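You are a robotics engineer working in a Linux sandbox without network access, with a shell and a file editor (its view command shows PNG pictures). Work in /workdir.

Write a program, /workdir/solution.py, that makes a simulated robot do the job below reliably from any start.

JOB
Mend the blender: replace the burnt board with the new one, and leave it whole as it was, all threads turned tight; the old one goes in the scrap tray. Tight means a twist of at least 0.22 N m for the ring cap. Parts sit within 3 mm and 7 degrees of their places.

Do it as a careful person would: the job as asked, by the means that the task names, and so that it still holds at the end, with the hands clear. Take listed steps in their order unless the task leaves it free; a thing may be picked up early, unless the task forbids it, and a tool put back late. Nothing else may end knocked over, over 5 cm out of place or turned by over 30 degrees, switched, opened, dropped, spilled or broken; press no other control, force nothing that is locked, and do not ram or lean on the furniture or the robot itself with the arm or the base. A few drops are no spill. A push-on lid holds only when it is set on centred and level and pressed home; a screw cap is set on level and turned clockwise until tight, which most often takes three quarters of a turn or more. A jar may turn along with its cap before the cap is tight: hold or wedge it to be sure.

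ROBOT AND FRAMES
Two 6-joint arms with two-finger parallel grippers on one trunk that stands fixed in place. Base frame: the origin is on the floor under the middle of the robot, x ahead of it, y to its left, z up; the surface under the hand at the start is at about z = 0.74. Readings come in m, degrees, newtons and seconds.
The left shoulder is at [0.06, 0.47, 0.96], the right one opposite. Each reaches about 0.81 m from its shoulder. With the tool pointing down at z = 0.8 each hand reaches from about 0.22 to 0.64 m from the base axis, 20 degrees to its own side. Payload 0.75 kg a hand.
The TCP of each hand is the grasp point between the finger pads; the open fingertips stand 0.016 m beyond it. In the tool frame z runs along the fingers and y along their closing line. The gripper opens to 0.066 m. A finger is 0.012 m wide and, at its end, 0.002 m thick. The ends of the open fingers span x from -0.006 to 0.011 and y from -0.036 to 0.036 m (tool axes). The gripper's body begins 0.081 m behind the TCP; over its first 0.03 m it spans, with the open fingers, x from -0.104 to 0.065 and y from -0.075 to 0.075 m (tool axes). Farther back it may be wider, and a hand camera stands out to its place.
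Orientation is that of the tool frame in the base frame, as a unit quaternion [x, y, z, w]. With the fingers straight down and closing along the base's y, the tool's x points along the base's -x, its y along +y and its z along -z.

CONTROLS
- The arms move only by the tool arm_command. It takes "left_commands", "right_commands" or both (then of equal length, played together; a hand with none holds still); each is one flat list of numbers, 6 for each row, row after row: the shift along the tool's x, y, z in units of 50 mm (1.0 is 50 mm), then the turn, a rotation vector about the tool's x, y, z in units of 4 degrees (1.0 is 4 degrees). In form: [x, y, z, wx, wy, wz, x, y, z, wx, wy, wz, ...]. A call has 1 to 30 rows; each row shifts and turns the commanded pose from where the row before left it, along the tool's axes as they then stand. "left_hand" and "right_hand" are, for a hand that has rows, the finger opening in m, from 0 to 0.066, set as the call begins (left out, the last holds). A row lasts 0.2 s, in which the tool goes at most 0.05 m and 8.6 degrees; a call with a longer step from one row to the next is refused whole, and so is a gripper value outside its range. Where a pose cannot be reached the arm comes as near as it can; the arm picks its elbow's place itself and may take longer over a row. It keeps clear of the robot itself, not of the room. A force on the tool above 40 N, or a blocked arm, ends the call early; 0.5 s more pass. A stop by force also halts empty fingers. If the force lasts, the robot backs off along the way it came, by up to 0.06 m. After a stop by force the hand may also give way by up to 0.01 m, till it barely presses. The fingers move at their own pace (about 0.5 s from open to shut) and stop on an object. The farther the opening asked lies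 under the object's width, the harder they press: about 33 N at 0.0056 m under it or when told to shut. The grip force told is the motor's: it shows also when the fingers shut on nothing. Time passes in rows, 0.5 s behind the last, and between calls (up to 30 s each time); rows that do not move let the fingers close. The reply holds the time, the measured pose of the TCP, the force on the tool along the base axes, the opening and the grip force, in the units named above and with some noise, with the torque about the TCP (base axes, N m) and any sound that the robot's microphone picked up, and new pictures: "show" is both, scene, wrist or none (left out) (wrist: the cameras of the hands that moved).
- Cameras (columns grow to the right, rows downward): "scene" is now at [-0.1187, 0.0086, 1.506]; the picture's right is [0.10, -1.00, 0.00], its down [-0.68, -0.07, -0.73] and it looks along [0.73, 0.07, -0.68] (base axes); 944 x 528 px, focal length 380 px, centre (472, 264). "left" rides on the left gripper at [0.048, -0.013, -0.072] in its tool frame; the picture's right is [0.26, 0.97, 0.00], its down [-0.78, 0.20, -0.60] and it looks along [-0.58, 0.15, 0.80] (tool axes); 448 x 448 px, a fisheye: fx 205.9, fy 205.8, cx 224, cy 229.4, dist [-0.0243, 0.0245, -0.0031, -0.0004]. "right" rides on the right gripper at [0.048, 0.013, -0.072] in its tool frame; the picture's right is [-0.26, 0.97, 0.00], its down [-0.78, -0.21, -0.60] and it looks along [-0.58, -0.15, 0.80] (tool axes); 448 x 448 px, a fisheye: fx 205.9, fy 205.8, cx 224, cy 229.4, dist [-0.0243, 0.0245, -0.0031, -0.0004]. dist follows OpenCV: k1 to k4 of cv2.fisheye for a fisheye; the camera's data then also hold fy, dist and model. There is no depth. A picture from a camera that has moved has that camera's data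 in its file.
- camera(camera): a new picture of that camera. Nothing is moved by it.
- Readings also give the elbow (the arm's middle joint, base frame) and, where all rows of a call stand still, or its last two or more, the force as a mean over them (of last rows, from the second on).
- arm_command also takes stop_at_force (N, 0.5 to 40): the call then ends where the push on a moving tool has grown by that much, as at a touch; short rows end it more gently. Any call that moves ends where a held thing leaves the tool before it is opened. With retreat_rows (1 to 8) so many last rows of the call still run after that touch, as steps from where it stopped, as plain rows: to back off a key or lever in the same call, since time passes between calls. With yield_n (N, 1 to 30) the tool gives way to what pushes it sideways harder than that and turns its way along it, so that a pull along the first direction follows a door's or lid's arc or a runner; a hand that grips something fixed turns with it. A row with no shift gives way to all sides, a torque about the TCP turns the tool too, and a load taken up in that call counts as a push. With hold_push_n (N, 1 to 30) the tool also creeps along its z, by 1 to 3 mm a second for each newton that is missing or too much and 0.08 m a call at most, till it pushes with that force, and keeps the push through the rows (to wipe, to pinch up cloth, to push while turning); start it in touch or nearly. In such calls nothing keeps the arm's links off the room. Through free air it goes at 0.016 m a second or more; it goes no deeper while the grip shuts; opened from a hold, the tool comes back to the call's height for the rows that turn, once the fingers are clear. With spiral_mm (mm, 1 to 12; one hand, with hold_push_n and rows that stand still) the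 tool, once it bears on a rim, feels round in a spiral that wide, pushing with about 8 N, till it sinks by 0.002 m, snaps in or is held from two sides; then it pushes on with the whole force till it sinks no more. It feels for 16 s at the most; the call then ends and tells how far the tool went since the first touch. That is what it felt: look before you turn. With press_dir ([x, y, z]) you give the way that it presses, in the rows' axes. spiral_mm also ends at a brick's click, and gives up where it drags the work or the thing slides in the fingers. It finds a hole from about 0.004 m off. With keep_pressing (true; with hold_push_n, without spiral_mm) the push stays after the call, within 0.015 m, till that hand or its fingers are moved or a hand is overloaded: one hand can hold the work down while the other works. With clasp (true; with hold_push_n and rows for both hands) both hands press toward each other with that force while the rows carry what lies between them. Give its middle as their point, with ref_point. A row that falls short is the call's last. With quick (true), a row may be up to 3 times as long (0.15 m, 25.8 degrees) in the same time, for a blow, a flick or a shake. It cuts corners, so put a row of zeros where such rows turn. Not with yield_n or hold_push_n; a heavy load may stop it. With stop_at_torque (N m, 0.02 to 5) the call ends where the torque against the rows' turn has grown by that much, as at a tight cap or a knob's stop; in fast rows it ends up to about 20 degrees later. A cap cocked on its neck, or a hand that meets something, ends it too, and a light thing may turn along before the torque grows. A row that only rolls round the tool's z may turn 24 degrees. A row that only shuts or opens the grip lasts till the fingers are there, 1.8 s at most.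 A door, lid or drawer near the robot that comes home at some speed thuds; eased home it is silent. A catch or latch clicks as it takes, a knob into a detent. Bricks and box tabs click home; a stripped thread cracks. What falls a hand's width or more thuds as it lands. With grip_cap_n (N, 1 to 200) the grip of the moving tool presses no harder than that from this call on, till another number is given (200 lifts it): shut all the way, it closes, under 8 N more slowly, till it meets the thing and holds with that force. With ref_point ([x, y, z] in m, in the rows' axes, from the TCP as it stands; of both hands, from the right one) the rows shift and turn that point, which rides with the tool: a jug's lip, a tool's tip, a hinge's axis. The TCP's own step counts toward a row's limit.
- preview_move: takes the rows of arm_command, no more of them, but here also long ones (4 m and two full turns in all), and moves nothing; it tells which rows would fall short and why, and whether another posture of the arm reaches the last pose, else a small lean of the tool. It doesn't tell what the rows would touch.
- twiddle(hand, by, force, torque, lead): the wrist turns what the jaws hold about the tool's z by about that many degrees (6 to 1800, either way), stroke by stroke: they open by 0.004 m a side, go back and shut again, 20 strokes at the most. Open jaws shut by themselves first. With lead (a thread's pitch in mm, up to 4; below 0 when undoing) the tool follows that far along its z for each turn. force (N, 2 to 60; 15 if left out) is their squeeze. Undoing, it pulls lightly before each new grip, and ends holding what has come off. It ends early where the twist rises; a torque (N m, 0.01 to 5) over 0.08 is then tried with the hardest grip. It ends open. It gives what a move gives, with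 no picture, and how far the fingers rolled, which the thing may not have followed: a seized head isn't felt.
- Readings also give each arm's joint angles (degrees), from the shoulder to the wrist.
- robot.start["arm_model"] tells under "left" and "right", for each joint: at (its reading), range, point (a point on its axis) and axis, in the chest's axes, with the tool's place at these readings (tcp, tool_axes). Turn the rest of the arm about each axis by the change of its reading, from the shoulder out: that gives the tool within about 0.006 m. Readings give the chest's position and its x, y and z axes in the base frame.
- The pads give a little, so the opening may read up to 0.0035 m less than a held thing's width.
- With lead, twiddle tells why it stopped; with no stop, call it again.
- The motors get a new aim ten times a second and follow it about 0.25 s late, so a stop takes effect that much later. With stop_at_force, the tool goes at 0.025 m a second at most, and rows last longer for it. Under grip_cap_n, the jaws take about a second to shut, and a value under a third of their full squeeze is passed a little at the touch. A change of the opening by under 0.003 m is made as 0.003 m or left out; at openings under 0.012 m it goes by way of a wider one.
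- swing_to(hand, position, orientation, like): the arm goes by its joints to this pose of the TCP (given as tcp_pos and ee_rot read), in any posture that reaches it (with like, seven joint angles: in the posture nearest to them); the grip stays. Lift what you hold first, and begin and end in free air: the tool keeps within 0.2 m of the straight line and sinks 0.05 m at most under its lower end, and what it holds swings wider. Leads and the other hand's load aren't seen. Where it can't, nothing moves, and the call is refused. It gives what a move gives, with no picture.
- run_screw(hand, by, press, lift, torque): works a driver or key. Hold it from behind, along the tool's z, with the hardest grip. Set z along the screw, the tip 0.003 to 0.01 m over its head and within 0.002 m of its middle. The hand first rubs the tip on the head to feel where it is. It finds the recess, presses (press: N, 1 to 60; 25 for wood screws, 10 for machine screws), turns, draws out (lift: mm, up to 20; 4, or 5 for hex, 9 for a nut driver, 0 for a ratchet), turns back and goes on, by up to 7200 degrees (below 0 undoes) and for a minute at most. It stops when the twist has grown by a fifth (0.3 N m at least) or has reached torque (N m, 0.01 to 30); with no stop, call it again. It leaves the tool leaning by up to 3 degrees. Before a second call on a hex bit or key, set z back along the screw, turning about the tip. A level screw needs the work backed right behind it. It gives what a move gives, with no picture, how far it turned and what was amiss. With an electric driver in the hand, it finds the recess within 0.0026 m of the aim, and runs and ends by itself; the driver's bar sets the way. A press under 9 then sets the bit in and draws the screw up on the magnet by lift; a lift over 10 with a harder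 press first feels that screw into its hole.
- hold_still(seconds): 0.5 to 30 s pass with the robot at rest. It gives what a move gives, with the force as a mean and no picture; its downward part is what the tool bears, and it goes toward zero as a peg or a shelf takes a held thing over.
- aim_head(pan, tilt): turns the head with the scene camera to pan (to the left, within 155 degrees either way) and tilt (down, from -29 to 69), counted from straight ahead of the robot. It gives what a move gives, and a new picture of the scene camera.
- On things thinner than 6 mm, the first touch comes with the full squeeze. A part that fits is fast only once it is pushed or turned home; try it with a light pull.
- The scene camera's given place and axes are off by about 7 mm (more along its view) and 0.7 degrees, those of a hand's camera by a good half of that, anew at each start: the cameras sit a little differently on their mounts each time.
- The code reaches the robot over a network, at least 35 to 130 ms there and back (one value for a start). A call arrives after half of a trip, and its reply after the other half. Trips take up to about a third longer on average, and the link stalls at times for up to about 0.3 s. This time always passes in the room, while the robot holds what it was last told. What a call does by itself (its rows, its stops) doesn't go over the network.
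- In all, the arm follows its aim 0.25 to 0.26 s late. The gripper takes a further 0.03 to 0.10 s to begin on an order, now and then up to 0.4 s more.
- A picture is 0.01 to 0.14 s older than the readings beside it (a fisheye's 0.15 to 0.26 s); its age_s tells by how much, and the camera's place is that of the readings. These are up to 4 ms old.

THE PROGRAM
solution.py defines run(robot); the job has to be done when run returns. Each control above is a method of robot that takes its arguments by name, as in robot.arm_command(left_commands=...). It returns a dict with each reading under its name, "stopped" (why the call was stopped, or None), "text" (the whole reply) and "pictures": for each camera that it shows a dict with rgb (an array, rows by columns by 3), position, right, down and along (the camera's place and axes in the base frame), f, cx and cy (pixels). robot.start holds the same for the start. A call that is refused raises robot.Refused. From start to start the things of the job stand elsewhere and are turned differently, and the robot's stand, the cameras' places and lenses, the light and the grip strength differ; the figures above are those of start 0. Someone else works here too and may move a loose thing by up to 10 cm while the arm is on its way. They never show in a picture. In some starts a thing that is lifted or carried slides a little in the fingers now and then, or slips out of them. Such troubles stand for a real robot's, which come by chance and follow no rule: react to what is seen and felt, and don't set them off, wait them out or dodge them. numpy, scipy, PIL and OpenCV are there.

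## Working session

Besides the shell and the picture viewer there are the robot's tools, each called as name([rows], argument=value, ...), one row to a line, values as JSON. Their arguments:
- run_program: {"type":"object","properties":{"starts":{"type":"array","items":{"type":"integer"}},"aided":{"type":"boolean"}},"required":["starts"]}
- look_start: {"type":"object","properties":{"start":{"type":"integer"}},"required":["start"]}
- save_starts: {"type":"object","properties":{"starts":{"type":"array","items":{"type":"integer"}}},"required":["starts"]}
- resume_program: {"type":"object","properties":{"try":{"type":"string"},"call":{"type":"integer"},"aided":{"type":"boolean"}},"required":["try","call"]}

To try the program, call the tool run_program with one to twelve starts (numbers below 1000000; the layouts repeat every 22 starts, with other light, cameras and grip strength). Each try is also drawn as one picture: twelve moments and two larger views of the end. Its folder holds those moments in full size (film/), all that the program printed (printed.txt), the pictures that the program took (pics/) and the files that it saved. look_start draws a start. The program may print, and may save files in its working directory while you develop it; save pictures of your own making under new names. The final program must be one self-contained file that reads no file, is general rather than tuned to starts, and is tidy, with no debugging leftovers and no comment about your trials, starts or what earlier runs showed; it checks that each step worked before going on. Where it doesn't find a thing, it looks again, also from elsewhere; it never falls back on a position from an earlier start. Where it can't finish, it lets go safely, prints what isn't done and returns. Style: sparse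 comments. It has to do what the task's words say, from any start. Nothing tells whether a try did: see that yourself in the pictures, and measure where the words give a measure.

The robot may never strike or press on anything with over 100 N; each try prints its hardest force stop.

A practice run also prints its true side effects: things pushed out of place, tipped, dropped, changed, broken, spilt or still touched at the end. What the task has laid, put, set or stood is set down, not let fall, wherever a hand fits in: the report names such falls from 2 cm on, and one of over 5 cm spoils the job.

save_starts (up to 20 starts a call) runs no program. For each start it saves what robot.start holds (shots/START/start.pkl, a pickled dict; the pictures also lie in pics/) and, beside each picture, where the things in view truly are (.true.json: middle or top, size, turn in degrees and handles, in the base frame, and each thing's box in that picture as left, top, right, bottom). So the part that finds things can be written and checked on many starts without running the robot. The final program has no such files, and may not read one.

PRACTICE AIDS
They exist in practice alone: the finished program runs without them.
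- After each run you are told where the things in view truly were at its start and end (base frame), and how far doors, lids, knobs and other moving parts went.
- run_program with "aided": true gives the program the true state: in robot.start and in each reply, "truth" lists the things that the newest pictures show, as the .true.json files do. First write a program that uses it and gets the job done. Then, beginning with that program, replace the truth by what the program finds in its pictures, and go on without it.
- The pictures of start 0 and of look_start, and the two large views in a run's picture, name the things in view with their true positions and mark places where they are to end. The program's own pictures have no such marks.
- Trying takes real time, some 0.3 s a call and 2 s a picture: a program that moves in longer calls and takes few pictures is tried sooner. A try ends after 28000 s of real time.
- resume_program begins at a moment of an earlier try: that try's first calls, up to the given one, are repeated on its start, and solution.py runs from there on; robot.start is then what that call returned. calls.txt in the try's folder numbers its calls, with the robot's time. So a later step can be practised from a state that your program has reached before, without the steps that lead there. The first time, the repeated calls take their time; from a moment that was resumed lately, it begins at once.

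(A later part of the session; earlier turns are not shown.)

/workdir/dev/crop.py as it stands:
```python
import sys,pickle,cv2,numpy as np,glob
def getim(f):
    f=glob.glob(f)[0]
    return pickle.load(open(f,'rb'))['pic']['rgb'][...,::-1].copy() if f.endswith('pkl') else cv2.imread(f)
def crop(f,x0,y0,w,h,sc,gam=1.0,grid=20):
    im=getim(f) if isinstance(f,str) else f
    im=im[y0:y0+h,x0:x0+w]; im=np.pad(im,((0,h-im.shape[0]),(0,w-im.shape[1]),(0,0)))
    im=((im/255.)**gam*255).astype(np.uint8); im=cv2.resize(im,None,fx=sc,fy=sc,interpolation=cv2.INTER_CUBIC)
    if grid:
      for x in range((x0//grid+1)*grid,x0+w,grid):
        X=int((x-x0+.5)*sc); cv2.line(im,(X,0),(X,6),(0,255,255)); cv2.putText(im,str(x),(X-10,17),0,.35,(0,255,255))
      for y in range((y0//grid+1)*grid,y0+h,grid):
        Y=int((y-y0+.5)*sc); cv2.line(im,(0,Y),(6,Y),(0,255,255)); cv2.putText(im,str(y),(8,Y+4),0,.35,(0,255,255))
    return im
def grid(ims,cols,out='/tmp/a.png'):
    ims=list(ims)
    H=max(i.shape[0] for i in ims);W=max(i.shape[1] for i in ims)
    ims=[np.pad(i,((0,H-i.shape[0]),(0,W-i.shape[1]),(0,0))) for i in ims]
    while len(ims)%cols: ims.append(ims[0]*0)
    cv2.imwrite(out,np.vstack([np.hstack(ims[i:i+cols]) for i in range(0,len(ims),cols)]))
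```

```bash
cd /workdir; cat src/30_sight.py src/35_things.py
```

```text
class Shot:
    """A picture; one from a hand camera follows that arm's calibration."""

    def __init__(self, picture, arm=None):
        self.lens, self.arm = picture, arm
        self.image = picture["rgb"].astype(np.float32)
        self.mask = np.ones(self.image.shape[:2], np.uint8)
        if arm:
            self.q, self.width = arm.joints(), arm.read("grip_width")
            self.cover_hand()

    def cover_hand(self):
        v, u = np.indices(self.mask.shape)
        self.mask = np.uint8((np.hypot(u - self.lens["cx"], v - self.lens["cy"]) < 220) & (v < 400))
        for corners in fingers(self.width):
            corners = np.maximum(corners, [-1, -1, -0.06])
            points = np.vstack([np.linspace(a, b, 6) for a, b in combinations(corners, 2)])
            uv = self.pixels((points - self.arm.eye[0]) @ self.arm.eye[1])
            cv2.fillConvexPoly(self.mask, cv2.convexHull(np.int32(uv.round())), 0)
        self.mask = cv2.erode(self.mask, np.ones((5, 5)))

    def camera(self):
        if not self.arm:
            return np.array(self.lens["position"]), np.array([self.lens[k] for k in ("right", "down", "along")]).T
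        p, R = self.arm.pose(self.q)
        return p + R @ self.arm.eye[0], R @ self.arm.eye[1]

    def bend(self, angle):
        return angle * np.polyval(np.r_[self.lens["dist"][::-1], 1], angle**2) if self.arm else np.tan(angle)

    def pixels(self, local):
        off = np.hypot(local[..., 0], local[..., 1]) + 1e-12
        scale = self.lens["f"] * self.bend(np.minimum(np.arctan2(off, local[..., 2]), 1.5)) / off
        return local[..., :2] * scale[..., None] + [self.lens["cx"], self.lens["cy"]]

    def rays(self, uv):
        flat, angles = (uv - [self.lens["cx"], self.lens["cy"]]) / self.lens["f"], np.linspace(0, 1.4, 500)
        angle = np.interp(norm(flat), self.bend(angles), angles)
        return np.c_[unit(flat) * np.sin(angle)[:, None], np.cos(angle)]

    def project(self, points):
        c, C = self.camera()
        return self.pixels((points - c) @ C)

    def sample(self, uv, image=None):
        return cv2.remap(self.image if image is None else image, np.float32(uv), None, cv2.INTER_LINEAR)

    def shows(self, uv):
        return self.sample(uv.reshape(len(uv), -1, 2), self.mask).reshape(uv.shape[:-1]) > 0


# Colour weights. An outline's rows hold a point, its tangent and the colour that rises toward the tangent's left.
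LIGHT, PALE = np.array([0.33, 0.34, 0.33]), np.array([0.5, -1, 0.5])
BLUE, RED, GOLD = np.array([-0.5, -0.5, 1]), np.array([1, -0.5, -0.5]), np.array([1, -0.4, -0.6])


def edge(a, b, colour, count):
    a, b = np.array(a, float), np.array(b, float)
    points = a + (b - a) * ((np.arange(count) + 0.5) / count)[:, None]
    return np.hstack([points, np.tile(np.r_[unit(b - a), colour], (count, 1))])


def oblong(x, y, z, colour, spacing, centre=(0, 0), corner=0.002):
    sides = []
    for s in (1, -1):
        for a, b in (([x / 2, corner - y / 2], [x / 2, y / 2 - corner]), ([x / 2 - corner, y / 2], [corner - x / 2, y / 2])):
            a, b = np.r_[np.multiply(a, s) + centre, z], np.r_[np.multiply(b, s) + centre, z]
            sides.append(edge(a, b, colour, max(1, round(norm(b - a) / spacing))))
    return np.vstack(sides)


def circle(radius, z, colour, count):
    a = np.linspace(0, 2 * np.pi, count, endpoint=False)
    return np.c_[radius * np.cos(a), radius * np.sin(a), z + 0 * a, -np.sin(a), np.cos(a), 0 * a, np.tile(colour, (count, 1))]


def placed(outline, p, R):
    return np.hstack([outline[:, :3] @ R.T + p, outline[:, 3:6] @ R.T, outline[:, 6:]])


def trace(project, outline):
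    """Where an outline lies in a picture, and the normals there."""
    uv = project(outline[:, :3])
    tangent = unit(project(outline[:, :3] + 1e-4 * outline[:, 3:6]) - uv)
    return uv, tangent[:, ::-1] * [1, -1]


def nearest_edges(shot, uv, normal, colour, reach):
    """The picture's edges of the right colour sense near the given points, and their strengths."""
    steps = np.arange(-reach - 1.5, reach + 1.6, 0.5)
    line = uv[:, None] + steps[:, None] * normal[:, None]
    profile = sum(shot.sample(line + k * normal[:, None, ::-1] * [1, -1]) for k in (-1, 0, 1)) / 3
    profile = np.einsum("ijk,ik->ij", profile, colour)
    slope, steps = profile[:, 3:] - profile[:, :-3], steps[:-3] + 0.75
    before, middle, after = slope[:, :-2], slope[:, 1:-1], slope[:, 2:]
    worth = ((middle > before) & (middle >= after)) * middle.clip(0)**0.5 * np.exp(-(steps[1:-1] / reach)**2)
    best = np.arange(len(uv)), worth.argmax(1)
    a, b, c = before[best], middle[best], after[best]
    offset = steps[1:-1][best[1]] + 0.25 * (a - c) / np.minimum(a - 2 * b + c, -1e-6)
    return uv + offset.clip(-reach - 1, reach + 1)[:, None] * normal, b * (worth.max(1) > 0)


def search(outline, shots, centre, span, yaws=(0,), step=0.002, count=1):
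    """The best places for an upright outline within the span around a point: (score, position, axes)."""
    n, pad = np.int32(np.broadcast_to(span, 2) / step), int(norm(outline[:, :2]).max() / step) + 2
    grid = np.stack(np.meshgrid(*[np.arange(-k - pad, k + pad + 1) * step for k in n], [0], indexing="ij"), -1)[:, :, 0]
    kinds, kind = np.unique(outline[:, [2, 6, 7, 8]].round(4), axis=0, return_inverse=True)
    fields = []
    for height, *colour in kinds:
        total, views = 0, 0.5
        for shot in shots:
            uv = shot.project(grid + centre + EZ * height)
            flat = cv2.GaussianBlur(shot.sample(uv, cv2.blur(shot.image @ np.float32(colour), (2, 2))), (0, 0), 1)
            slope, shown = np.dstack(np.gradient(flat)), shot.shows(uv)[..., None]
            total, views = total + shown * slope / (norm(slope)[..., None] + 3), views + shown
        fields.append(np.float32(total / views))
    scores = np.zeros((len(yaws), *(2 * n + 1)), np.float32)
    for score, yaw in zip(scores, yaws):
        for row, k in zip(placed(outline, 0, about(EZ, yaw)), kind.ravel()):
            i, j = np.int32((row[:2] / step).round()) + pad
            part = fields[k][i:i + score.shape[0], j:j + score.shape[1]]
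            score += part[..., 1] * np.float32(row[3]) - part[..., 0] * np.float32(row[4])
    best, found = scores.max(0) / len(outline), []
    for _ in range(count):
        i, j = np.unravel_index(best.argmax(), best.shape)
        found.append((best[i, j], grid[i + pad, j + pad] + centre, about(EZ, yaws[scores[:, i, j].argmax()])))
        best[max(i - pad, 0):i + pad, max(j - pad, 0):j + pad] = -1
    return found


def refine(outline, shots, p, R, spread, reaches=(5, 3, 2, 2)):
    """Fits an outline's pose, loose by the spread (m and degrees, its own axes); also tells how much of it was seen."""
    spread, x = np.r_[spread[:3], np.radians(spread[3:]), 0.3] + 1e-6, np.zeros(7)

    def pose(x):
        return p + R @ x[:3], R @ turn(x[3:6])

    def misfit(x):
        points = placed(outline, *pose(x))[:, :3]
        gaps = [((shot.project(points[good]) - uv[good]) * normal[good]).sum(1) for shot, uv, normal, good in seen]
        return np.concatenate(gaps) + x[6]

    for reach in reaches:
        seen, shown = [], 0
        for shot in shots:
            uv, normal = trace(shot.project, placed(outline, *pose(x)))
            found, strength = nearest_edges(shot, uv, normal, outline[:, 6:], reach)
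            seen.append((shot, found, normal, shot.shows(uv) & (strength > 4)))
            shown += shot.shows(uv).sum()
        for _ in range(3):
            gaps = misfit(x)
            J = np.array([misfit(x + d) - gaps for d in np.diag(spread * 1e-3)]) * 1e3
            weight = 1 / (1 + (gaps / (0.3 * reach))**2)
            x = x - spread * np.linalg.solve((J * weight) @ J.T + np.eye(7), (J * weight) @ gaps + x / spread)
    return (abs(misfit(x)) < 1).sum() / max(shown, 0.6 * len(outline)), *pose(x)


# Outlines of the things. Boards have x toward the contacts and z out of the bare back; round parts count from their top.
GREEN = np.array([-0.3, 0.8, -0.6])
BOARD_EDGES = oblong(0.052, 0.03, 0, GREEN, 0.004)
BOARD_FAR = np.vstack([BOARD_EDGES, oblong(0.008, 0.025, 0, GOLD, 0.0016, (0.0212, 0), 0.001)])
BOARD = np.vstack([BOARD_EDGES] + [oblong(0.008, 0.003, 0, GOLD, 0.003, (0.0212, y), 0.001)
                                   for y in 0.0044 * np.arange(-2.5, 3)])
BLOCK_FAR = oblong(0.044, 0.07, 0, LIGHT + PALE, 0.005, corner=0.004)
BLOCK = np.vstack([BLOCK_FAR, oblong(0.002, 0.0306, 0, -LIGHT, 0.002, corner=0.0007)])
TRAY = oblong(0.12, 0.16, 0, RED, 0.008, corner=0.005)
NEST = np.vstack([oblong(0.067, 0.075, 0, BLUE, 0.006, corner=0.004), oblong(0.067, 0.107, -0.0195, PALE + LIGHT / 2, 0.006)])
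KNOB = np.vstack([circle(0.0156, 0, -LIGHT, 32), circle(0.0182, 0, PALE + LIGHT / 2, 24)])
RING = np.vstack([circle(0.025, 0, PALE + LIGHT / 3, 48), circle(0.004, 0, -LIGHT, 8)])
SHELL = np.vstack([circle(0.0245, 0, PALE, 40), circle(0.0213, 0, -LIGHT, 32)])
# Heights of the tops of the things where they belong.
BLOCK_TOP, TRAY_TOP, NEST_TOP, SHELL_TOP, RING_TOP, KNOB_TOP = 0.757, 0.775, 0.7655, 0.941, 0.953, 0.967
WHOLE = np.vstack([NEST, placed(KNOB, EZ * (KNOB_TOP - NEST_TOP), np.eye(3)),
                   placed(RING[:48:2], EZ * (RING_TOP - NEST_TOP), np.eye(3))])
```

```bash
cd /workdir; cat src/40_calib.py src/50_job.py; cat solution.py; cat dev/core.py; cat dev/t_find.py
```

```text
def finger_outline(width):
    """The edges of the fingertips that a hand camera sees, in tool axes."""
    a, b, dark = np.array([0.0086, width / 2, 0.0163]), np.array([-0.0013, width / 2, 0.0163]), [0.5, -1, 0]
    inner, outer, c = np.array([-0.345, 0.093, -1]), np.array([0.203, 0.436, -1]), a + EY * 0.0016
    one = np.vstack([edge(a - EX * 0.0012, b + EX * 0.0012, dark, 6), edge(b + inner * 0.002, b + inner * 0.03, dark, 9),
                     edge(c + outer * 0.022, c + outer * 0.002, dark, 9)])
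    return np.vstack([one, one * [1, -1, 1, -1, 1, -1, 1, 1, 1]])


def find_fingers(arm, shots):
    """Shifts the hand camera to where the fingers appear as they do in the pictures."""
    shifts = lattice(*[np.arange(-0.014, 0.0141, step) for step in (0.001, 0.001, 0.002)])
    score = np.zeros(len(shifts))
    for shot in shots[:8]:
        outline = finger_outline(shot.width)
        _, normal = trace(lambda P: shot.pixels((P - arm.eye[0]) @ arm.eye[1]), outline)
        uv = shot.pixels((outline[:, :3] - arm.eye[0] - shifts[:, None]) @ arm.eye[1])
        dark = cv2.GaussianBlur(shot.image @ np.float32(outline[0, 6:]), (0, 0), 1.2)
        score += np.tanh((shot.sample(uv + 2 * normal, dark) - shot.sample(uv - 2 * normal, dark)) / 20).mean(1)
    arm.eye = arm.eye[0] + shifts[score.argmax()], arm.eye[1]
    for shot in shots:
        shot.cover_hand()


def matched_rays(shots):
    """Features seen in two pictures: the pictures' numbers and the rays in camera axes."""
    sift, found, pairs, rays = cv2.SIFT_create(contrastThreshold=0.012, nOctaveLayers=4), [], [], []
    for shot in shots:
        keys, marks = sift.detectAndCompute(cv2.cvtColor(shot.lens["rgb"], cv2.COLOR_RGB2GRAY), shot.mask)
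        found.append((np.array([key.pt for key in keys]) - 0.25, np.sqrt(marks / marks.sum(1, keepdims=True))))
    for i, j in combinations(range(len(shots)), 2):
        alike = found[i][1] @ found[j][1].T
        other, (second, best) = alike.argmax(1), np.partition(alike, -2, axis=1)[:, -2:].T
        good = (alike.argmax(0)[other] == np.arange(len(other))) & (1 - best < 0.6 * (1 - second))
        good &= norm(found[i][0] - found[j][0][other]) > 6
        if good.sum() >= 6:
            pairs += [(i, j)] * good.sum()
            rays.append(np.stack([shots[i].rays(found[i][0][good]), shots[j].rays(found[j][0][other[good]])], 1))
    if len(pairs) < 200:
        raise Trouble("the hand camera sees too little to calibrate the arm")
    return np.array(pairs), np.vstack(rays)


def calibrate(arm, shots):
    """Fits joint offsets and camera mount so that the pictures agree; returns points seen in them."""
    find_fingers(arm, shots)
    pairs, rays = matched_rays(shots)
    outlines = [finger_outline(shot.width) for shot in shots]
    eye, spread = arm.eye, np.r_[0.012, 0.012, 0.07, 0.07, 0.07, [0.003] * 3, [0.008] * 3, 0.3, 0.01]

    def crossings():
        """By how many pixels matched rays miss each other, where they meet, and whether that is well defined."""
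        c, C = map(np.array, zip(*[shot.camera() for shot in shots]))
        c, w = c[pairs], np.einsum("nkij,nkj->nki", C[pairs], rays)
        across, normal = np.cross((c[:, 1] - c[:, 0])[:, None], w), np.cross(w[:, 0], w[:, 1])
        depth = (across[:, ::-1] * normal[:, None]).sum(2) / norm(normal)[:, None]**2
        return ((across[:, 0] * w[:, 1]).sum(1) / norm(norm(across)) * shots[0].lens["f"],
                (c + w * depth[..., None]).mean(1), (norm(normal) > 0.25) & (depth.min(1) > 0.05) & (depth.max(1) < 0.6))

    def in_hand(points):
        return shots[0].pixels((points - arm.eye[0]) @ arm.eye[1])

    def misfit(x):
        arm.offset[1:], arm.eye, arm.shift[2] = x[:5], (eye[0] + x[5:8], turn(x[8:11]) @ eye[1]), x[12]
        gaps, cloud, _ = crossings()
        return np.r_[gaps, (cloud[on_table, 2] - TABLE) / 0.003, ((in_hand(points) - seen) * normals).sum(1) + x[11],
                     0.5 * x / spread]

    x, on_table = np.r_[arm.offset[1:], np.zeros(7), arm.shift[2]], []
    for scale, band in ((6, 0), (2, 0.025), (1, 0.008), (0.6, 0.005), (0.5, 0)):
        rows = []
        for shot, outline in zip(shots, outlines):
            uv, normal = trace(in_hand, outline)
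            uv, strength = nearest_edges(shot, uv, normal, outline[:, 6:], min(scale + 1.5, 4))
            rows.append(np.hstack([outline[:, :3], uv, normal])[strength > 8])
        points, seen, normals = np.hsplit(np.vstack(rows), [3, 5])
        x = least_squares(misfit, x, loss="cauchy", f_scale=scale, x_scale=spread, max_nfev=25).x
        agree = abs(misfit(x)[:len(pairs)]) < 3 * scale
        pairs, rays = pairs[agree], rays[agree]
        _, cloud, sure = crossings()
        on_table = sure & (abs(cloud[:, 2] - TABLE) < band)
    if len(pairs) < 250:
        raise Trouble(f"the {arm.side} arm could not be calibrated")
    arm.report = len(pairs), np.median(abs(crossings()[0])), (abs(cloud[sure, 2] - TABLE) < 0.004).sum(), x
    return cloud[sure]


def tour(arm, count, low):
    """Varied poses that look down on the arm's side of the table, from above all things or from near."""
    for k in range(count):
        a, b, c, d, e = (k * np.sqrt([2, 3, 5, 7, 11]) + 0.5) % 1
        azimuth = HANDED[arm.side] * (55 * a - 5)
        sight = leaning(azimuth + 360 * c, 28 * d, 0)[:, 2]
        spin = about(sight, 240 * e - 120)
        R = spin @ turn(np.cross(-EZ, sight)) @ leaning(azimuth, -15 + 20 * b)
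        height = 0.83 + 0.08 * d if low else 1.05 + 0.04 * d
        yield at_height(SHOULDER[arm.side] + heading(azimuth) * (0.3 + 0.25 * b), height), R


import sys; sys.path.insert(0,'/workdir/dev')
from core import *
def run(robot):
    r=dict(robot.start);arms={h:Arm(robot,r,h) for h in('left','right')}
    home={h:a.solve(at_height(SHOULDER[h]+heading(-HANDED[h]*15)*.28,1.08),leaning(-HANDED[h]*15,0)) for h,a in arms.items()}
    for h,a in arms.items(): a.swing(home[h])
    r.update(robot.aim_head(pan=8,tilt=50));dump(Shot(r['pictures']['scene']),r,'all')
    B=np.array(truth(r,'top knob')['centre'])
    obs=np.vstack([lattice([B[0]-.04,B[0],B[0]+.04],[B[1]-.04,B[1],B[1]+.04],np.arange(.75,.98,.02)),lattice([B[0]+.12,B[0]+.2],np.arange(-.5,.1,.02)+B[1],np.arange(.75,.98,.02))])
    for h,a in arms.items():
        for low,n in((False,14),(True,14)):
            TAG[0]='low' if low else 'high'
            for k,(p,R) in enumerate(tour(a,n,low)):
                if not a.reaches(p,R) or a.clearance(a.solve(p,R),obs,OPEN)<.04: print(h,low,k,'skip',a.reaches(p,R));continue
                a.grip((.066,.03)[k%2])
                try: a.travel(p,R,obs)
                except Trouble as e: print(e);continue
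                a.look();print(h,low,k,np.degrees(a.joints()).round(),np.degrees(a.joints()-a.solve(p,R)).round(1))
        a.travel(*a.pose(home[h]),obs)
import os,glob,pickle,sys,time
for f in sorted(glob.glob('/workdir/src/*.py')): exec(compile(open(f).read(),f,'exec'))
np.set_printoptions(precision=4, suppress=True, linewidth=200)
COUNT=[0];TAG=['']
_look=Arm.look
def dump(shot,readings,tag):
    a=shot.arm
    d=dict(pic=shot.lens,cam=a.side if a else 'scene',tag=tag,truth=readings.get('truth'),read={k:v for k,v in readings.items() if k not in('pictures','text','truth')},cal=a and (a.offset.copy(),a.shift.copy(),a.eye))
    pickle.dump(d,open(f'p{COUNT[0]:03d}_{d["cam"]}_{tag}.pkl','wb'));shot.name=COUNT[0];COUNT[0]+=1
def look(self):
    s=_look(self);dump(s,self.readings,TAG[0] or sys._getframe(1).f_code.co_name.strip('<>'));return s
Arm.look=look
def truth(r,name):
    for t in r.get('truth') or []:
        if t['name']==name and 'centre' in t: return t
def loadshots(pats,arms=None,cal=False):
    """shots from saved pictures; arms are shared per side"""
    arms={} if arms is None else arms;out=[]
    for pat in [pats] if isinstance(pats,str) else pats:
        for f in sorted(glob.glob(pat)):
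            d=pickle.load(open(f,'rb'));h=d['cam'];a=None
            if h!='scene':
                r=dict(d['read'],pictures={h:d['pic']})
                if h not in arms: arms[h]=Arm(None,r,h)
                a=arms[h];a.readings=r
                if cal: a.offset,a.shift,a.eye=d['cal']
            s=Shot(d['pic'],a);s.truth=d['truth'];s.name=f;out.append(s)
    return out
def rect(shot,p,R,w,h,step=.0001):
    G=np.stack(np.meshgrid(np.arange(-w/2,w/2,step),np.arange(h/2,-h/2,-step),[0]),-1)[:,:,0]
    im=cv2.remap(shot.lens['rgb'][...,::-1].copy(),np.float32(shot.project(G@R.T+p)),None,cv2.INTER_CUBIC)
    for k in np.arange(-int(w/.01),int(w/.01)+1)*.005:
        X=int((k+w/2)/step);cv2.line(im,(X,0),(X,8),(0,255,255));cv2.putText(im,'%d'%round(k*1e3),(X-8,20),0,.35,(0,255,255))
    for k in np.arange(-int(h/.01),int(h/.01)+1)*.005:
        Y=int((h/2-k)/step);cv2.line(im,(0,Y),(8,Y),(0,255,255));cv2.putText(im,'%d'%round(k*1e3),(10,Y+4),0,.35,(0,255,255))
    return im
def over(shot,outline,p,R,size=120,px=400,text=''):
    uv=shot.project(placed(outline,p,R)[:,:3]);c=np.median(uv,0);size=max(size,int(np.ptp(uv,axis=0).max()*1.25));size=min(size,440);sc=px/size
    M=np.array([[sc,0,px/2-sc*c[0]],[0,sc,px/2-sc*c[1]]]);im=cv2.warpAffine(shot.lens['rgb'][...,::-1].copy(),M,(px,px),flags=cv2.INTER_CUBIC)
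    for u,ok in zip(uv@M[:,:2].T+M[:,2],shot.shows(uv)): cv2.circle(im,tuple(np.int32(np.clip(u,-999,999)*16)),20,(255,0,255) if ok else (255,255,0),-1,cv2.LINE_AA,4)
    cv2.putText(im,text,(3,14),0,.45,(0,255,255));return im
import sys; sys.path.insert(0,'/workdir/dev')
from core import *
from crop import grid
ims=[]
for run in sys.argv[1:]:
  for h in('left','right'):
    S=loadshots(f'runs/{run}/p*_{h}_high*');a=S[0].arm;calibrate(a,S);T={}
    for s in S:
        for t in s.truth:
            if 'centre' in t: T[t['name']]=t
    for name,O,z,yaws,tn in(('blender',WHOLE,NEST_TOP,np.arange(-90,90,10),'top knob'),('block',BLOCK_FAR,BLOCK_TOP,np.arange(-90,90,10),'board block'),('tray',TRAY,TRAY_TOP,np.arange(-90,90,5),'scrap tray'),('board',BOARD_FAR,.747,np.arange(0,360,12),'new board')):
        t=time.time();f=search(O,S,np.array([.5,.1,z]),(.27,.5),yaws,count=3);t1=time.time()
        sc,p,R=refine(O,S,*f[0][1:],[.005,.005,.003,1,1,8])
        print(run[4:],h,name,['%.2f'%x[0] for x in f],'sup %.2f'%sc,p,'%.1f'%bearing(R[:,0]),'err',(p[:2]-T[tn]['centre'][:2]).round(4) if tn in T else '','%.1fs %.1fs'%(t1-t,time.time()-t1))
        if h=='left':
            s=min([s for s in S if s.shows(s.project(p[None]))[0]] or S,key=lambda s:norm(s.camera()[0]-p));ims.append(over(s,O,p,R,60,380,name))
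grid(ims,4)
```

View /workdir/start0/pics/000_scene.png

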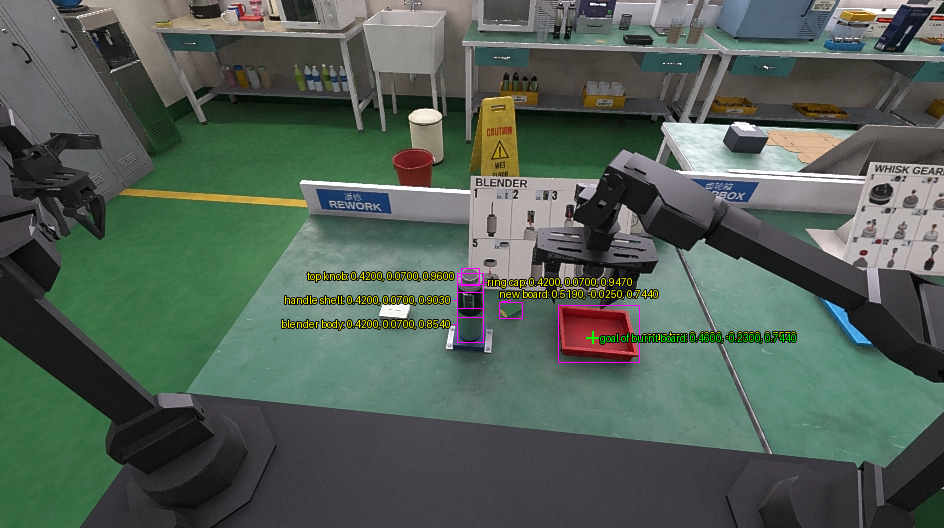

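```bash
cd /workdir; cat dev/crop.py dev/mont.py dev/top.py; ls runs; ls runs/019_start6 | head -40; cat shots/0/pics/*scene.true.json | head -80; ls shots/0 shots/0/pics
```

```text
import sys,pickle,cv2,numpy as np,glob
def getim(f):
    f=glob.glob(f)[0]
    return pickle.load(open(f,'rb'))['pic']['rgb'][...,::-1].copy() if f.endswith('pkl') else cv2.imread(f)
def crop(f,x0,y0,w,h,sc,gam=1.0,grid=20):
    im=getim(f) if isinstance(f,str) else f
    im=im[y0:y0+h,x0:x0+w]; im=np.pad(im,((0,h-im.shape[0]),(0,w-im.shape[1]),(0,0)))
    im=((im/255.)**gam*255).astype(np.uint8); im=cv2.resize(im,None,fx=sc,fy=sc,interpolation=cv2.INTER_CUBIC)
    if grid:
      for x in range((x0//grid+1)*grid,x0+w,grid):
        X=int((x-x0+.5)*sc); cv2.line(im,(X,0),(X,6),(0,255,255)); cv2.putText(im,str(x),(X-10,17),0,.35,(0,255,255))
      for y in range((y0//grid+1)*grid,y0+h,grid):
        Y=int((y-y0+.5)*sc); cv2.line(im,(0,Y),(6,Y),(0,255,255)); cv2.putText(im,str(y),(8,Y+4),0,.35,(0,255,255))
    return im
def grid(ims,cols,out='/tmp/a.png'):
    ims=list(ims)
    H=max(i.shape[0] for i in ims);W=max(i.shape[1] for i in ims)
    ims=[np.pad(i,((0,H-i.shape[0]),(0,W-i.shape[1]),(0,0))) for i in ims]
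    while len(ims)%cols: ims.append(ims[0]*0)
    cv2.imwrite(out,np.vstack([np.hstack(ims[i:i+cols]) for i in range(0,len(ims),cols)]))
import sys,glob,pickle,cv2,numpy as np
# usage: mont.py out cols scale files...
out,cols,sc=sys.argv[1],int(sys.argv[2]),float(sys.argv[3]); ims=[]
for f in sys.argv[4:]:
    im=pickle.load(open(f,'rb'))['pic']['rgb'][...,::-1].copy() if f.endswith('pkl') else cv2.imread(f)
    if im.shape[1]!=448: im=cv2.resize(im,(448,int(448*im.shape[0]/im.shape[1])),interpolation=cv2.INTER_AREA); im=np.pad(im,((0,448-im.shape[0]),(0,0),(0,0)))
    im=cv2.resize(im,None,fx=sc,fy=sc,interpolation=cv2.INTER_CUBIC)
    cv2.putText(im,f.split('/')[-1][:-4],(2,14),0,0.5,(0,255,255),1); ims.append(im)
while len(ims)%cols: ims.append(ims[0]*0)
cv2.imwrite(out,np.vstack([np.hstack(ims[i:i+cols]) for i in range(0,len(ims),cols)]))
import sys; sys.path.insert(0,'/workdir/dev')
from vis0 import *
ims=[]
for s in [0,1,2,3,4,7,9,11,12,16,17,19]:
    d=pickle.load(open(f'shots/{s}/start.pkl','rb'));p=d['pictures']['scene']
    xs=np.arange(1.0,.1,-.0025);ys=np.arange(.8,-.5,-.0025);G=np.stack(np.meshgrid(xs,ys,indexing='ij')+[np.full((len(xs),len(ys)),.74)],-1) if False else np.stack([*np.meshgrid(xs,ys,indexing='ij'),np.full((len(xs),len(ys)),.74)],-1)
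    uv=proj(p,G.reshape(-1,3)).reshape(len(xs),len(ys),2).astype(np.float32)
    im=cv2.remap(p['rgb'][...,::-1].copy(),uv[...,0],uv[...,1],cv2.INTER_LINEAR)
    for x in np.arange(.2,1,.1): cv2.line(im,(0,int((1-x)/.0025)),(12,int((1-x)/.0025)),(0,255,255));cv2.putText(im,'%.1f'%x,(12,int((1-x)/.0025)+4),0,.35,(0,255,255))
    for y in np.arange(-.4,.8,.1): cv2.line(im,(int((.8-y)/.0025),350),(int((.8-y)/.0025),360),(0,255,255));cv2.putText(im,'%.1f'%y,(int((.8-y)/.0025)-10,348),0,.35,(0,255,255))
    cv2.putText(im,str(s),(40,20),0,.7,(0,0,255),2);ims.append(im)
grid(ims,3)
002_start1
003_start0
004_start0
005_start17
006_start6
007_start11
007_start17
007_start6
008_start6
009_start6
010_start17
010_start6
011_start6
012_start6
013_start6
014_start6
015_start6
016_start6
017_start6
018_start6
019_start6
020_start6
021_start6
022_start6
023_start6
024_start6
025_start6
026_start6
027_start6
028_start6
029_start6
030_start0
030_start17
030_start4
030_start7
calls.txt
film
film.png
p000_left_ringdown.pkl
p001_left_shell.pkl
p002_left_shell.pkl
p003_scene_.pkl
p004_scene_.pkl
p005_scene_.pkl
p006_scene_.pkl
p007_scene_.pkl
p008_scene_.pkl
p009_left_shellup.pkl
p010_right_shellup.pkl
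p011_left_shelldown.pkl
p012_scene_open.pkl
p013_right_open.pkl
p014_left_open.pkl
p015_left_open.pkl
p016_left_open.pkl
p017_left_open.pkl
p018_left_open.pkl
pics
printed.txt
solution.py
{"time_s": 0.0, "things": [{"name": "new board", "centre": [0.519, -0.025, 0.744], "size": [0.03, 0.01, 0.052], "yaw": 36.0, "tilt": 86, "foot_top_z": [0.737, 0.751], "box": [499, 302, 522, 318]}, {"name": "handle shell", "centre": [0.42, 0.07, 0.903], "size": [0.056, 0.055, 0.075], "yaw": -90.0, "tilt": 0, "foot_top_z": [0.866, 0.941], "box": [457, 284, 483, 317]}, {"name": "ring cap", "centre": [0.42, 0.07, 0.947], "size": [0.05, 0.05, 0.012], "yaw": -90.0, "tilt": 0, "foot_top_z": [0.941, 0.953], "box": [457, 273, 483, 292]}, {"name": "top knob", "centre": [0.42, 0.07, 0.96], "size": [0.038, 0.038, 0.013], "yaw": -90.0, "tilt": 0, "foot_top_z": [0.954, 0.967], "box": [461, 268, 479, 285]}, {"name": "scrap tray", "top": [0.46, -0.23, 0.744], "size": [0.15, 0.11], "yaw": -90.0}, {"name": "blender body", "centre": [0.42, 0.07, 0.854], "size": [0.057, 0.057, 0.217], "yaw": -90.0, "tilt": 0, "foot_top_z": [0.746, 0.963], "box": [457, 308, 483, 342]}, {"name": "scrap tray", "centre": [0.46, -0.23, 0.757], "size": [0.16, 0.12, 0.035], "yaw": -90.0, "tilt": 0, "foot_top_z": [0.74, 0.775], "box": [558, 305, 639, 362]}]}shots/0:
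pics
start.pkl

shots/0/pics:
000_left.json
000_left.png
000_left.true.json
000_right.json
000_right.png
000_right.true.json
000_scene.json
000_scene.png
000_scene.true.json
```

```bash
cd /workdir; for d in 012 013 014 015 016 017 018 019 020 021 022 023 024 025 026 027 028 029; do echo $d: $(ls runs/${d}_start6/*.pkl | xargs -n1 basename | sed 's/.pkl//' | tr '\n' ' '); done; python dev/mont.py /tmp/a.png 4 0.9 runs/019_start6/p00{0,1,2,9}*.pkl runs/019_start6/p01{1,3,4,5,6,7,8}*.pkl
```

```text
012: p000_right_a p001_right_b p002_scene_
013: p000_right_held p001_left_at p002_scene_ p003_scene_ p004_scene_ p005_scene_ p006_scene_ p007_left_pulled p008_right_pulled
014:
015: p000_left_set p001_left_set p002_left_ring p003_left_ring p004_scene_ p005_scene_ p006_scene_ p007_scene_ p008_scene_
016:
017: p000_scene_ p001_scene_ p002_left_ring p003_right_ring p004_left_ring p005_scene_ p006_scene_ p007_scene_ p008_scene_ p009_right_turned p010_left_turned p011_scene_ p012_scene_ p013_scene_ p014_scene_ p015_right_turned p016_left_turned p017_scene_ p018_scene_ p019_scene_ p020_scene_ p021_right_turned p022_left_turned p023_scene_ p024_scene_ p025_scene_ p026_scene_ p027_right_turned p028_left_turned p029_scene_ p030_scene_ p031_scene_ p032_scene_ p033_right_turned p034_left_turned
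018: p000_scene_ p001_scene_ p002_scene_ p003_scene_ p004_scene_ p005_scene_ p006_scene_ p007_scene_ p008_scene_ p009_scene_ p010_right_free p011_right_free p012_left_free p013_scene_
019: p000_left_ringdown p001_left_shell p002_left_shell p003_scene_ p004_scene_ p005_scene_ p006_scene_ p007_scene_ p008_scene_ p009_left_shellup p010_right_shellup p011_left_shelldown p012_scene_open p013_right_open p014_left_open p015_left_open p016_left_open p017_left_open p018_left_open
020: p000_left_at p001_left_grip p002_scene_ p003_scene_ p004_scene_ p005_scene_ p006_scene_ p007_scene_ p008_scene_ p009_scene_ p010_left_out p011_right_out
021: p000_left_hover p001_left_down p002_left_hover p003_left_down p004_left_hover p005_left_down p006_left_hover p007_left_down p008_left_hover p009_left_down p010_left_hover p011_left_down p012_left_hover p013_left_down p014_left_hover p015_left_down p016_left_hover p017_left_down p018_left_hover p019_left_down p020_left_hover p021_left_down p022_left_hover p023_left_down p024_left_hover p025_left_down
022: p000_left_ p001_left_shell p002_left_shell p003_left_shellhigh p004_left_shellhigh p005_right_shellhigh p006_left_shelllow p007_scene_ p008_scene_ p009_scene_ p010_scene_ p011_scene_ p012_scene_ p013_scene_ p014_scene_ p015_scene_ p016_scene_ p017_scene_ p018_scene_ p019_scene_ p020_scene_ p021_scene_ p022_scene_ p023_scene_ p024_scene_ p025_scene_ p026_scene_ p027_scene_ p028_scene_ p029_left_shellon
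023: p000_left_ringhigh p001_scene_ p002_scene_ p003_scene_ p004_scene_ p005_scene_ p006_scene_ p007_scene_ p008_scene_ p009_scene_ p010_scene_ p011_scene_ p012_scene_ p013_scene_ p014_scene_ p015_scene_ p016_scene_ p017_scene_ p018_scene_ p019_scene_ p020_scene_ p021_scene_ p022_scene_ p023_scene_ p024_scene_ p025_scene_
024: p000_left_knobhigh p001_scene_ p002_scene_ p003_scene_ p004_scene_ p005_scene_ p006_scene_ p007_scene_ p008_scene_ p009_scene_ p010_scene_ p011_scene_ p012_scene_ p013_scene_ p014_scene_ p015_scene_ p016_scene_ p017_scene_ p018_scene_ p019_scene_ p020_scene_ p021_scene_ p022_scene_ p023_left_done
025: p000_scene_ p001_scene_ p002_scene_ p003_scene_ p004_scene_ p005_scene_ p006_scene_ p007_scene_ p008_scene_ p009_scene_ p010_scene_ p011_scene_
026: p000_scene_ p001_scene_ p002_scene_ p003_scene_ p004_scene_ p005_scene_ p006_scene_ p007_scene_ p008_scene_ p009_scene_ p010_scene_ p011_scene_ p012_scene_ p013_scene_ p014_scene_ p015_scene_ p016_scene_ p017_scene_ p018_scene_ p019_scene_ p020_scene_
027: p000_left_block p001_left_block p002_left_block p003_left_hover p004_left_at p005_left_grip p006_left_up
028: p000_left_down p001_left_laid p002_left_hover p003_left_at p004_left_grip p005_left_up
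029: p000_left_down p001_left_laid p002_left_hover p003_left_at p004_left_grip p005_left_up p006_left_over p007_left_ p008_left_ p009_left_ p010_left_ p011_left_ p012_left_ p013_left_ p014_left_ p015_left_ p016_left_ p017_left_ p018_left_ p019_left_ p020_left_ p021_left_ p022_left_ p023_left_ p024_left_ p025_left_ p026_left_ p027_left_ p028_left_ p029_left_ p030_left_ p031_left_ p032_left_ p033_left_ p034_left_ p035_left_ p036_left_ p037_left_ p038_left_ p039_left_ p040_left_ p041_left_ p042_left_ p043_left_ p044_left_ p045_left_ p046_left_ p047_left_ p048_left_ p049_left_ p050_left_ p051_left_ p052_left_ p053_left_standsls: cannot access 'runs/014_start6/*.pkl': No such file or directory
basename: missing operand
Try 'basename --help' for more information.
ls: cannot access 'runs/016_start6/*.pkl': No such file or directory
basename: missing operand
Try 'basename --help' for more information.
```

View /tmp/a.png

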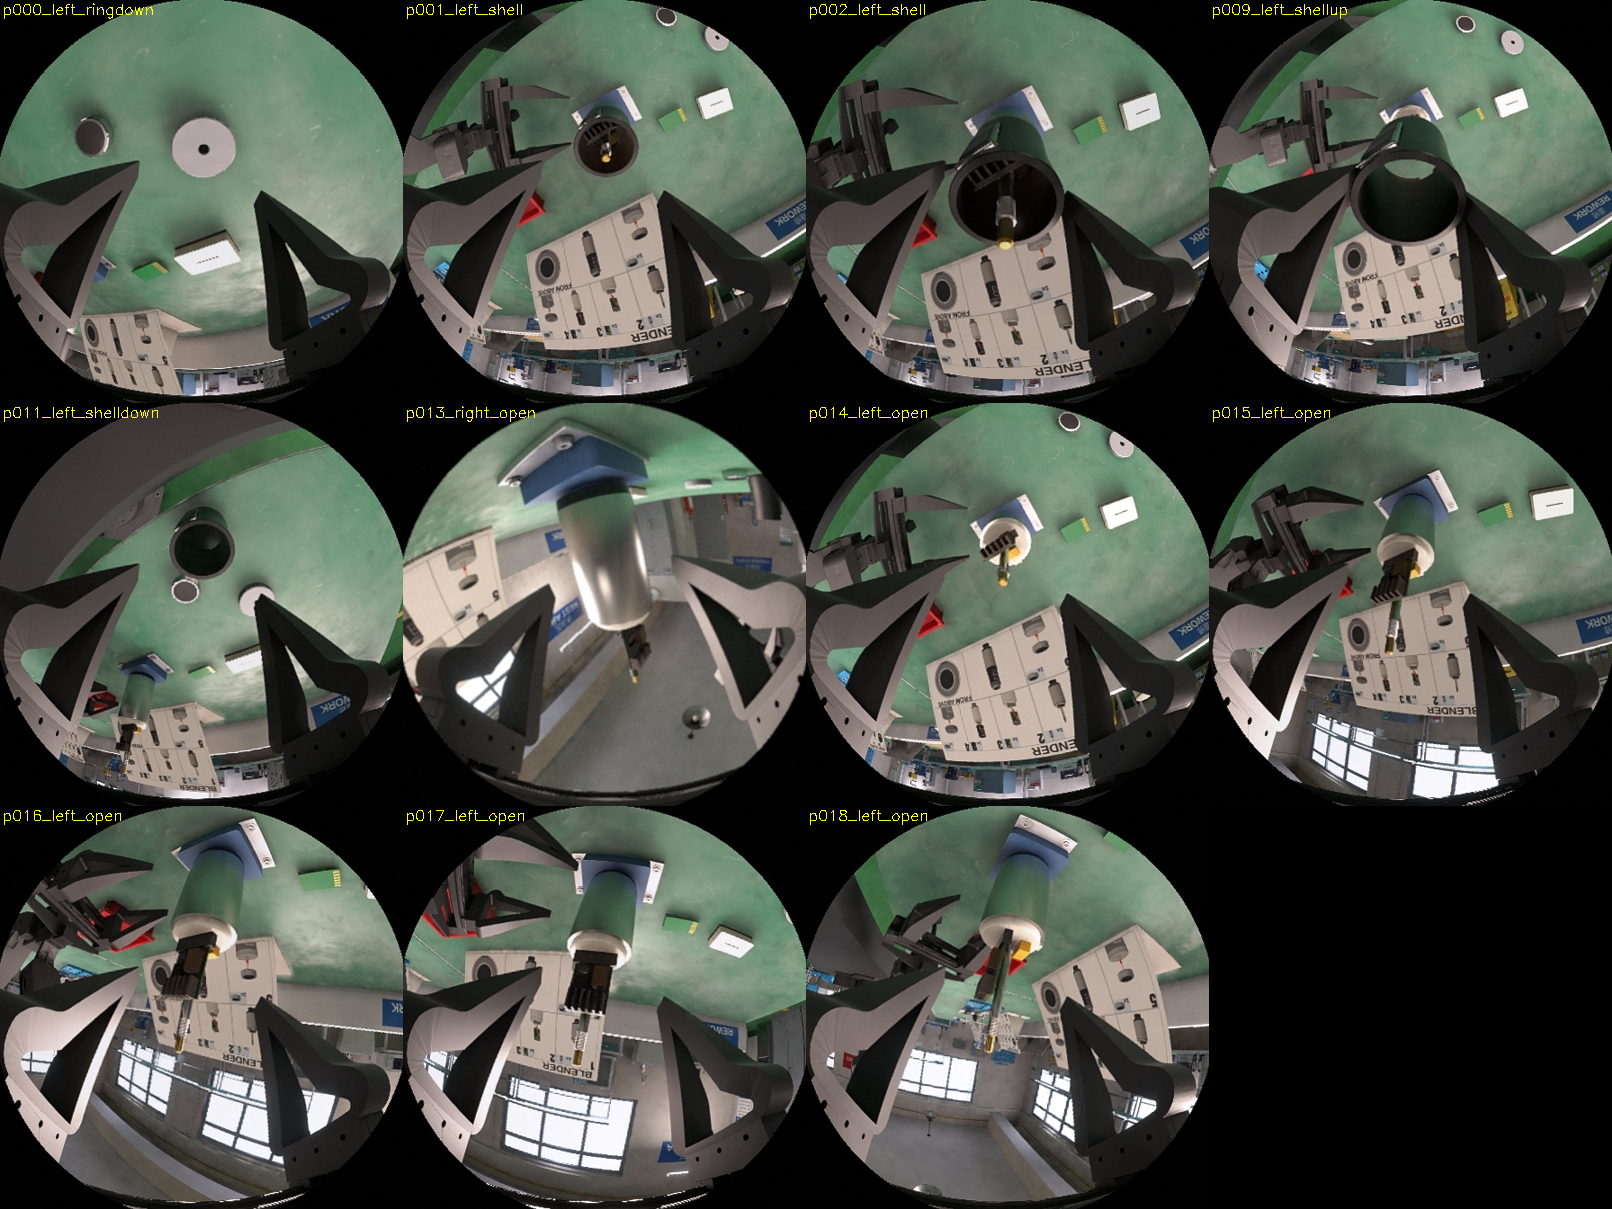

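```bash
cd /workdir; python dev/mont.py /tmp/a.png 4 0.9 runs/020_start6/p00{0,1}*.pkl runs/020_start6/p010*.pkl runs/021_start6/p00{0,1}*.pkl runs/022_start6/p00{3,6}*.pkl runs/023_start6/p000*.pkl runs/024_start6/p000*.pkl runs/029_start6/p00{5,6}*.pkl runs/029_start6/p053*.pkl
```

```text
(no output)
```

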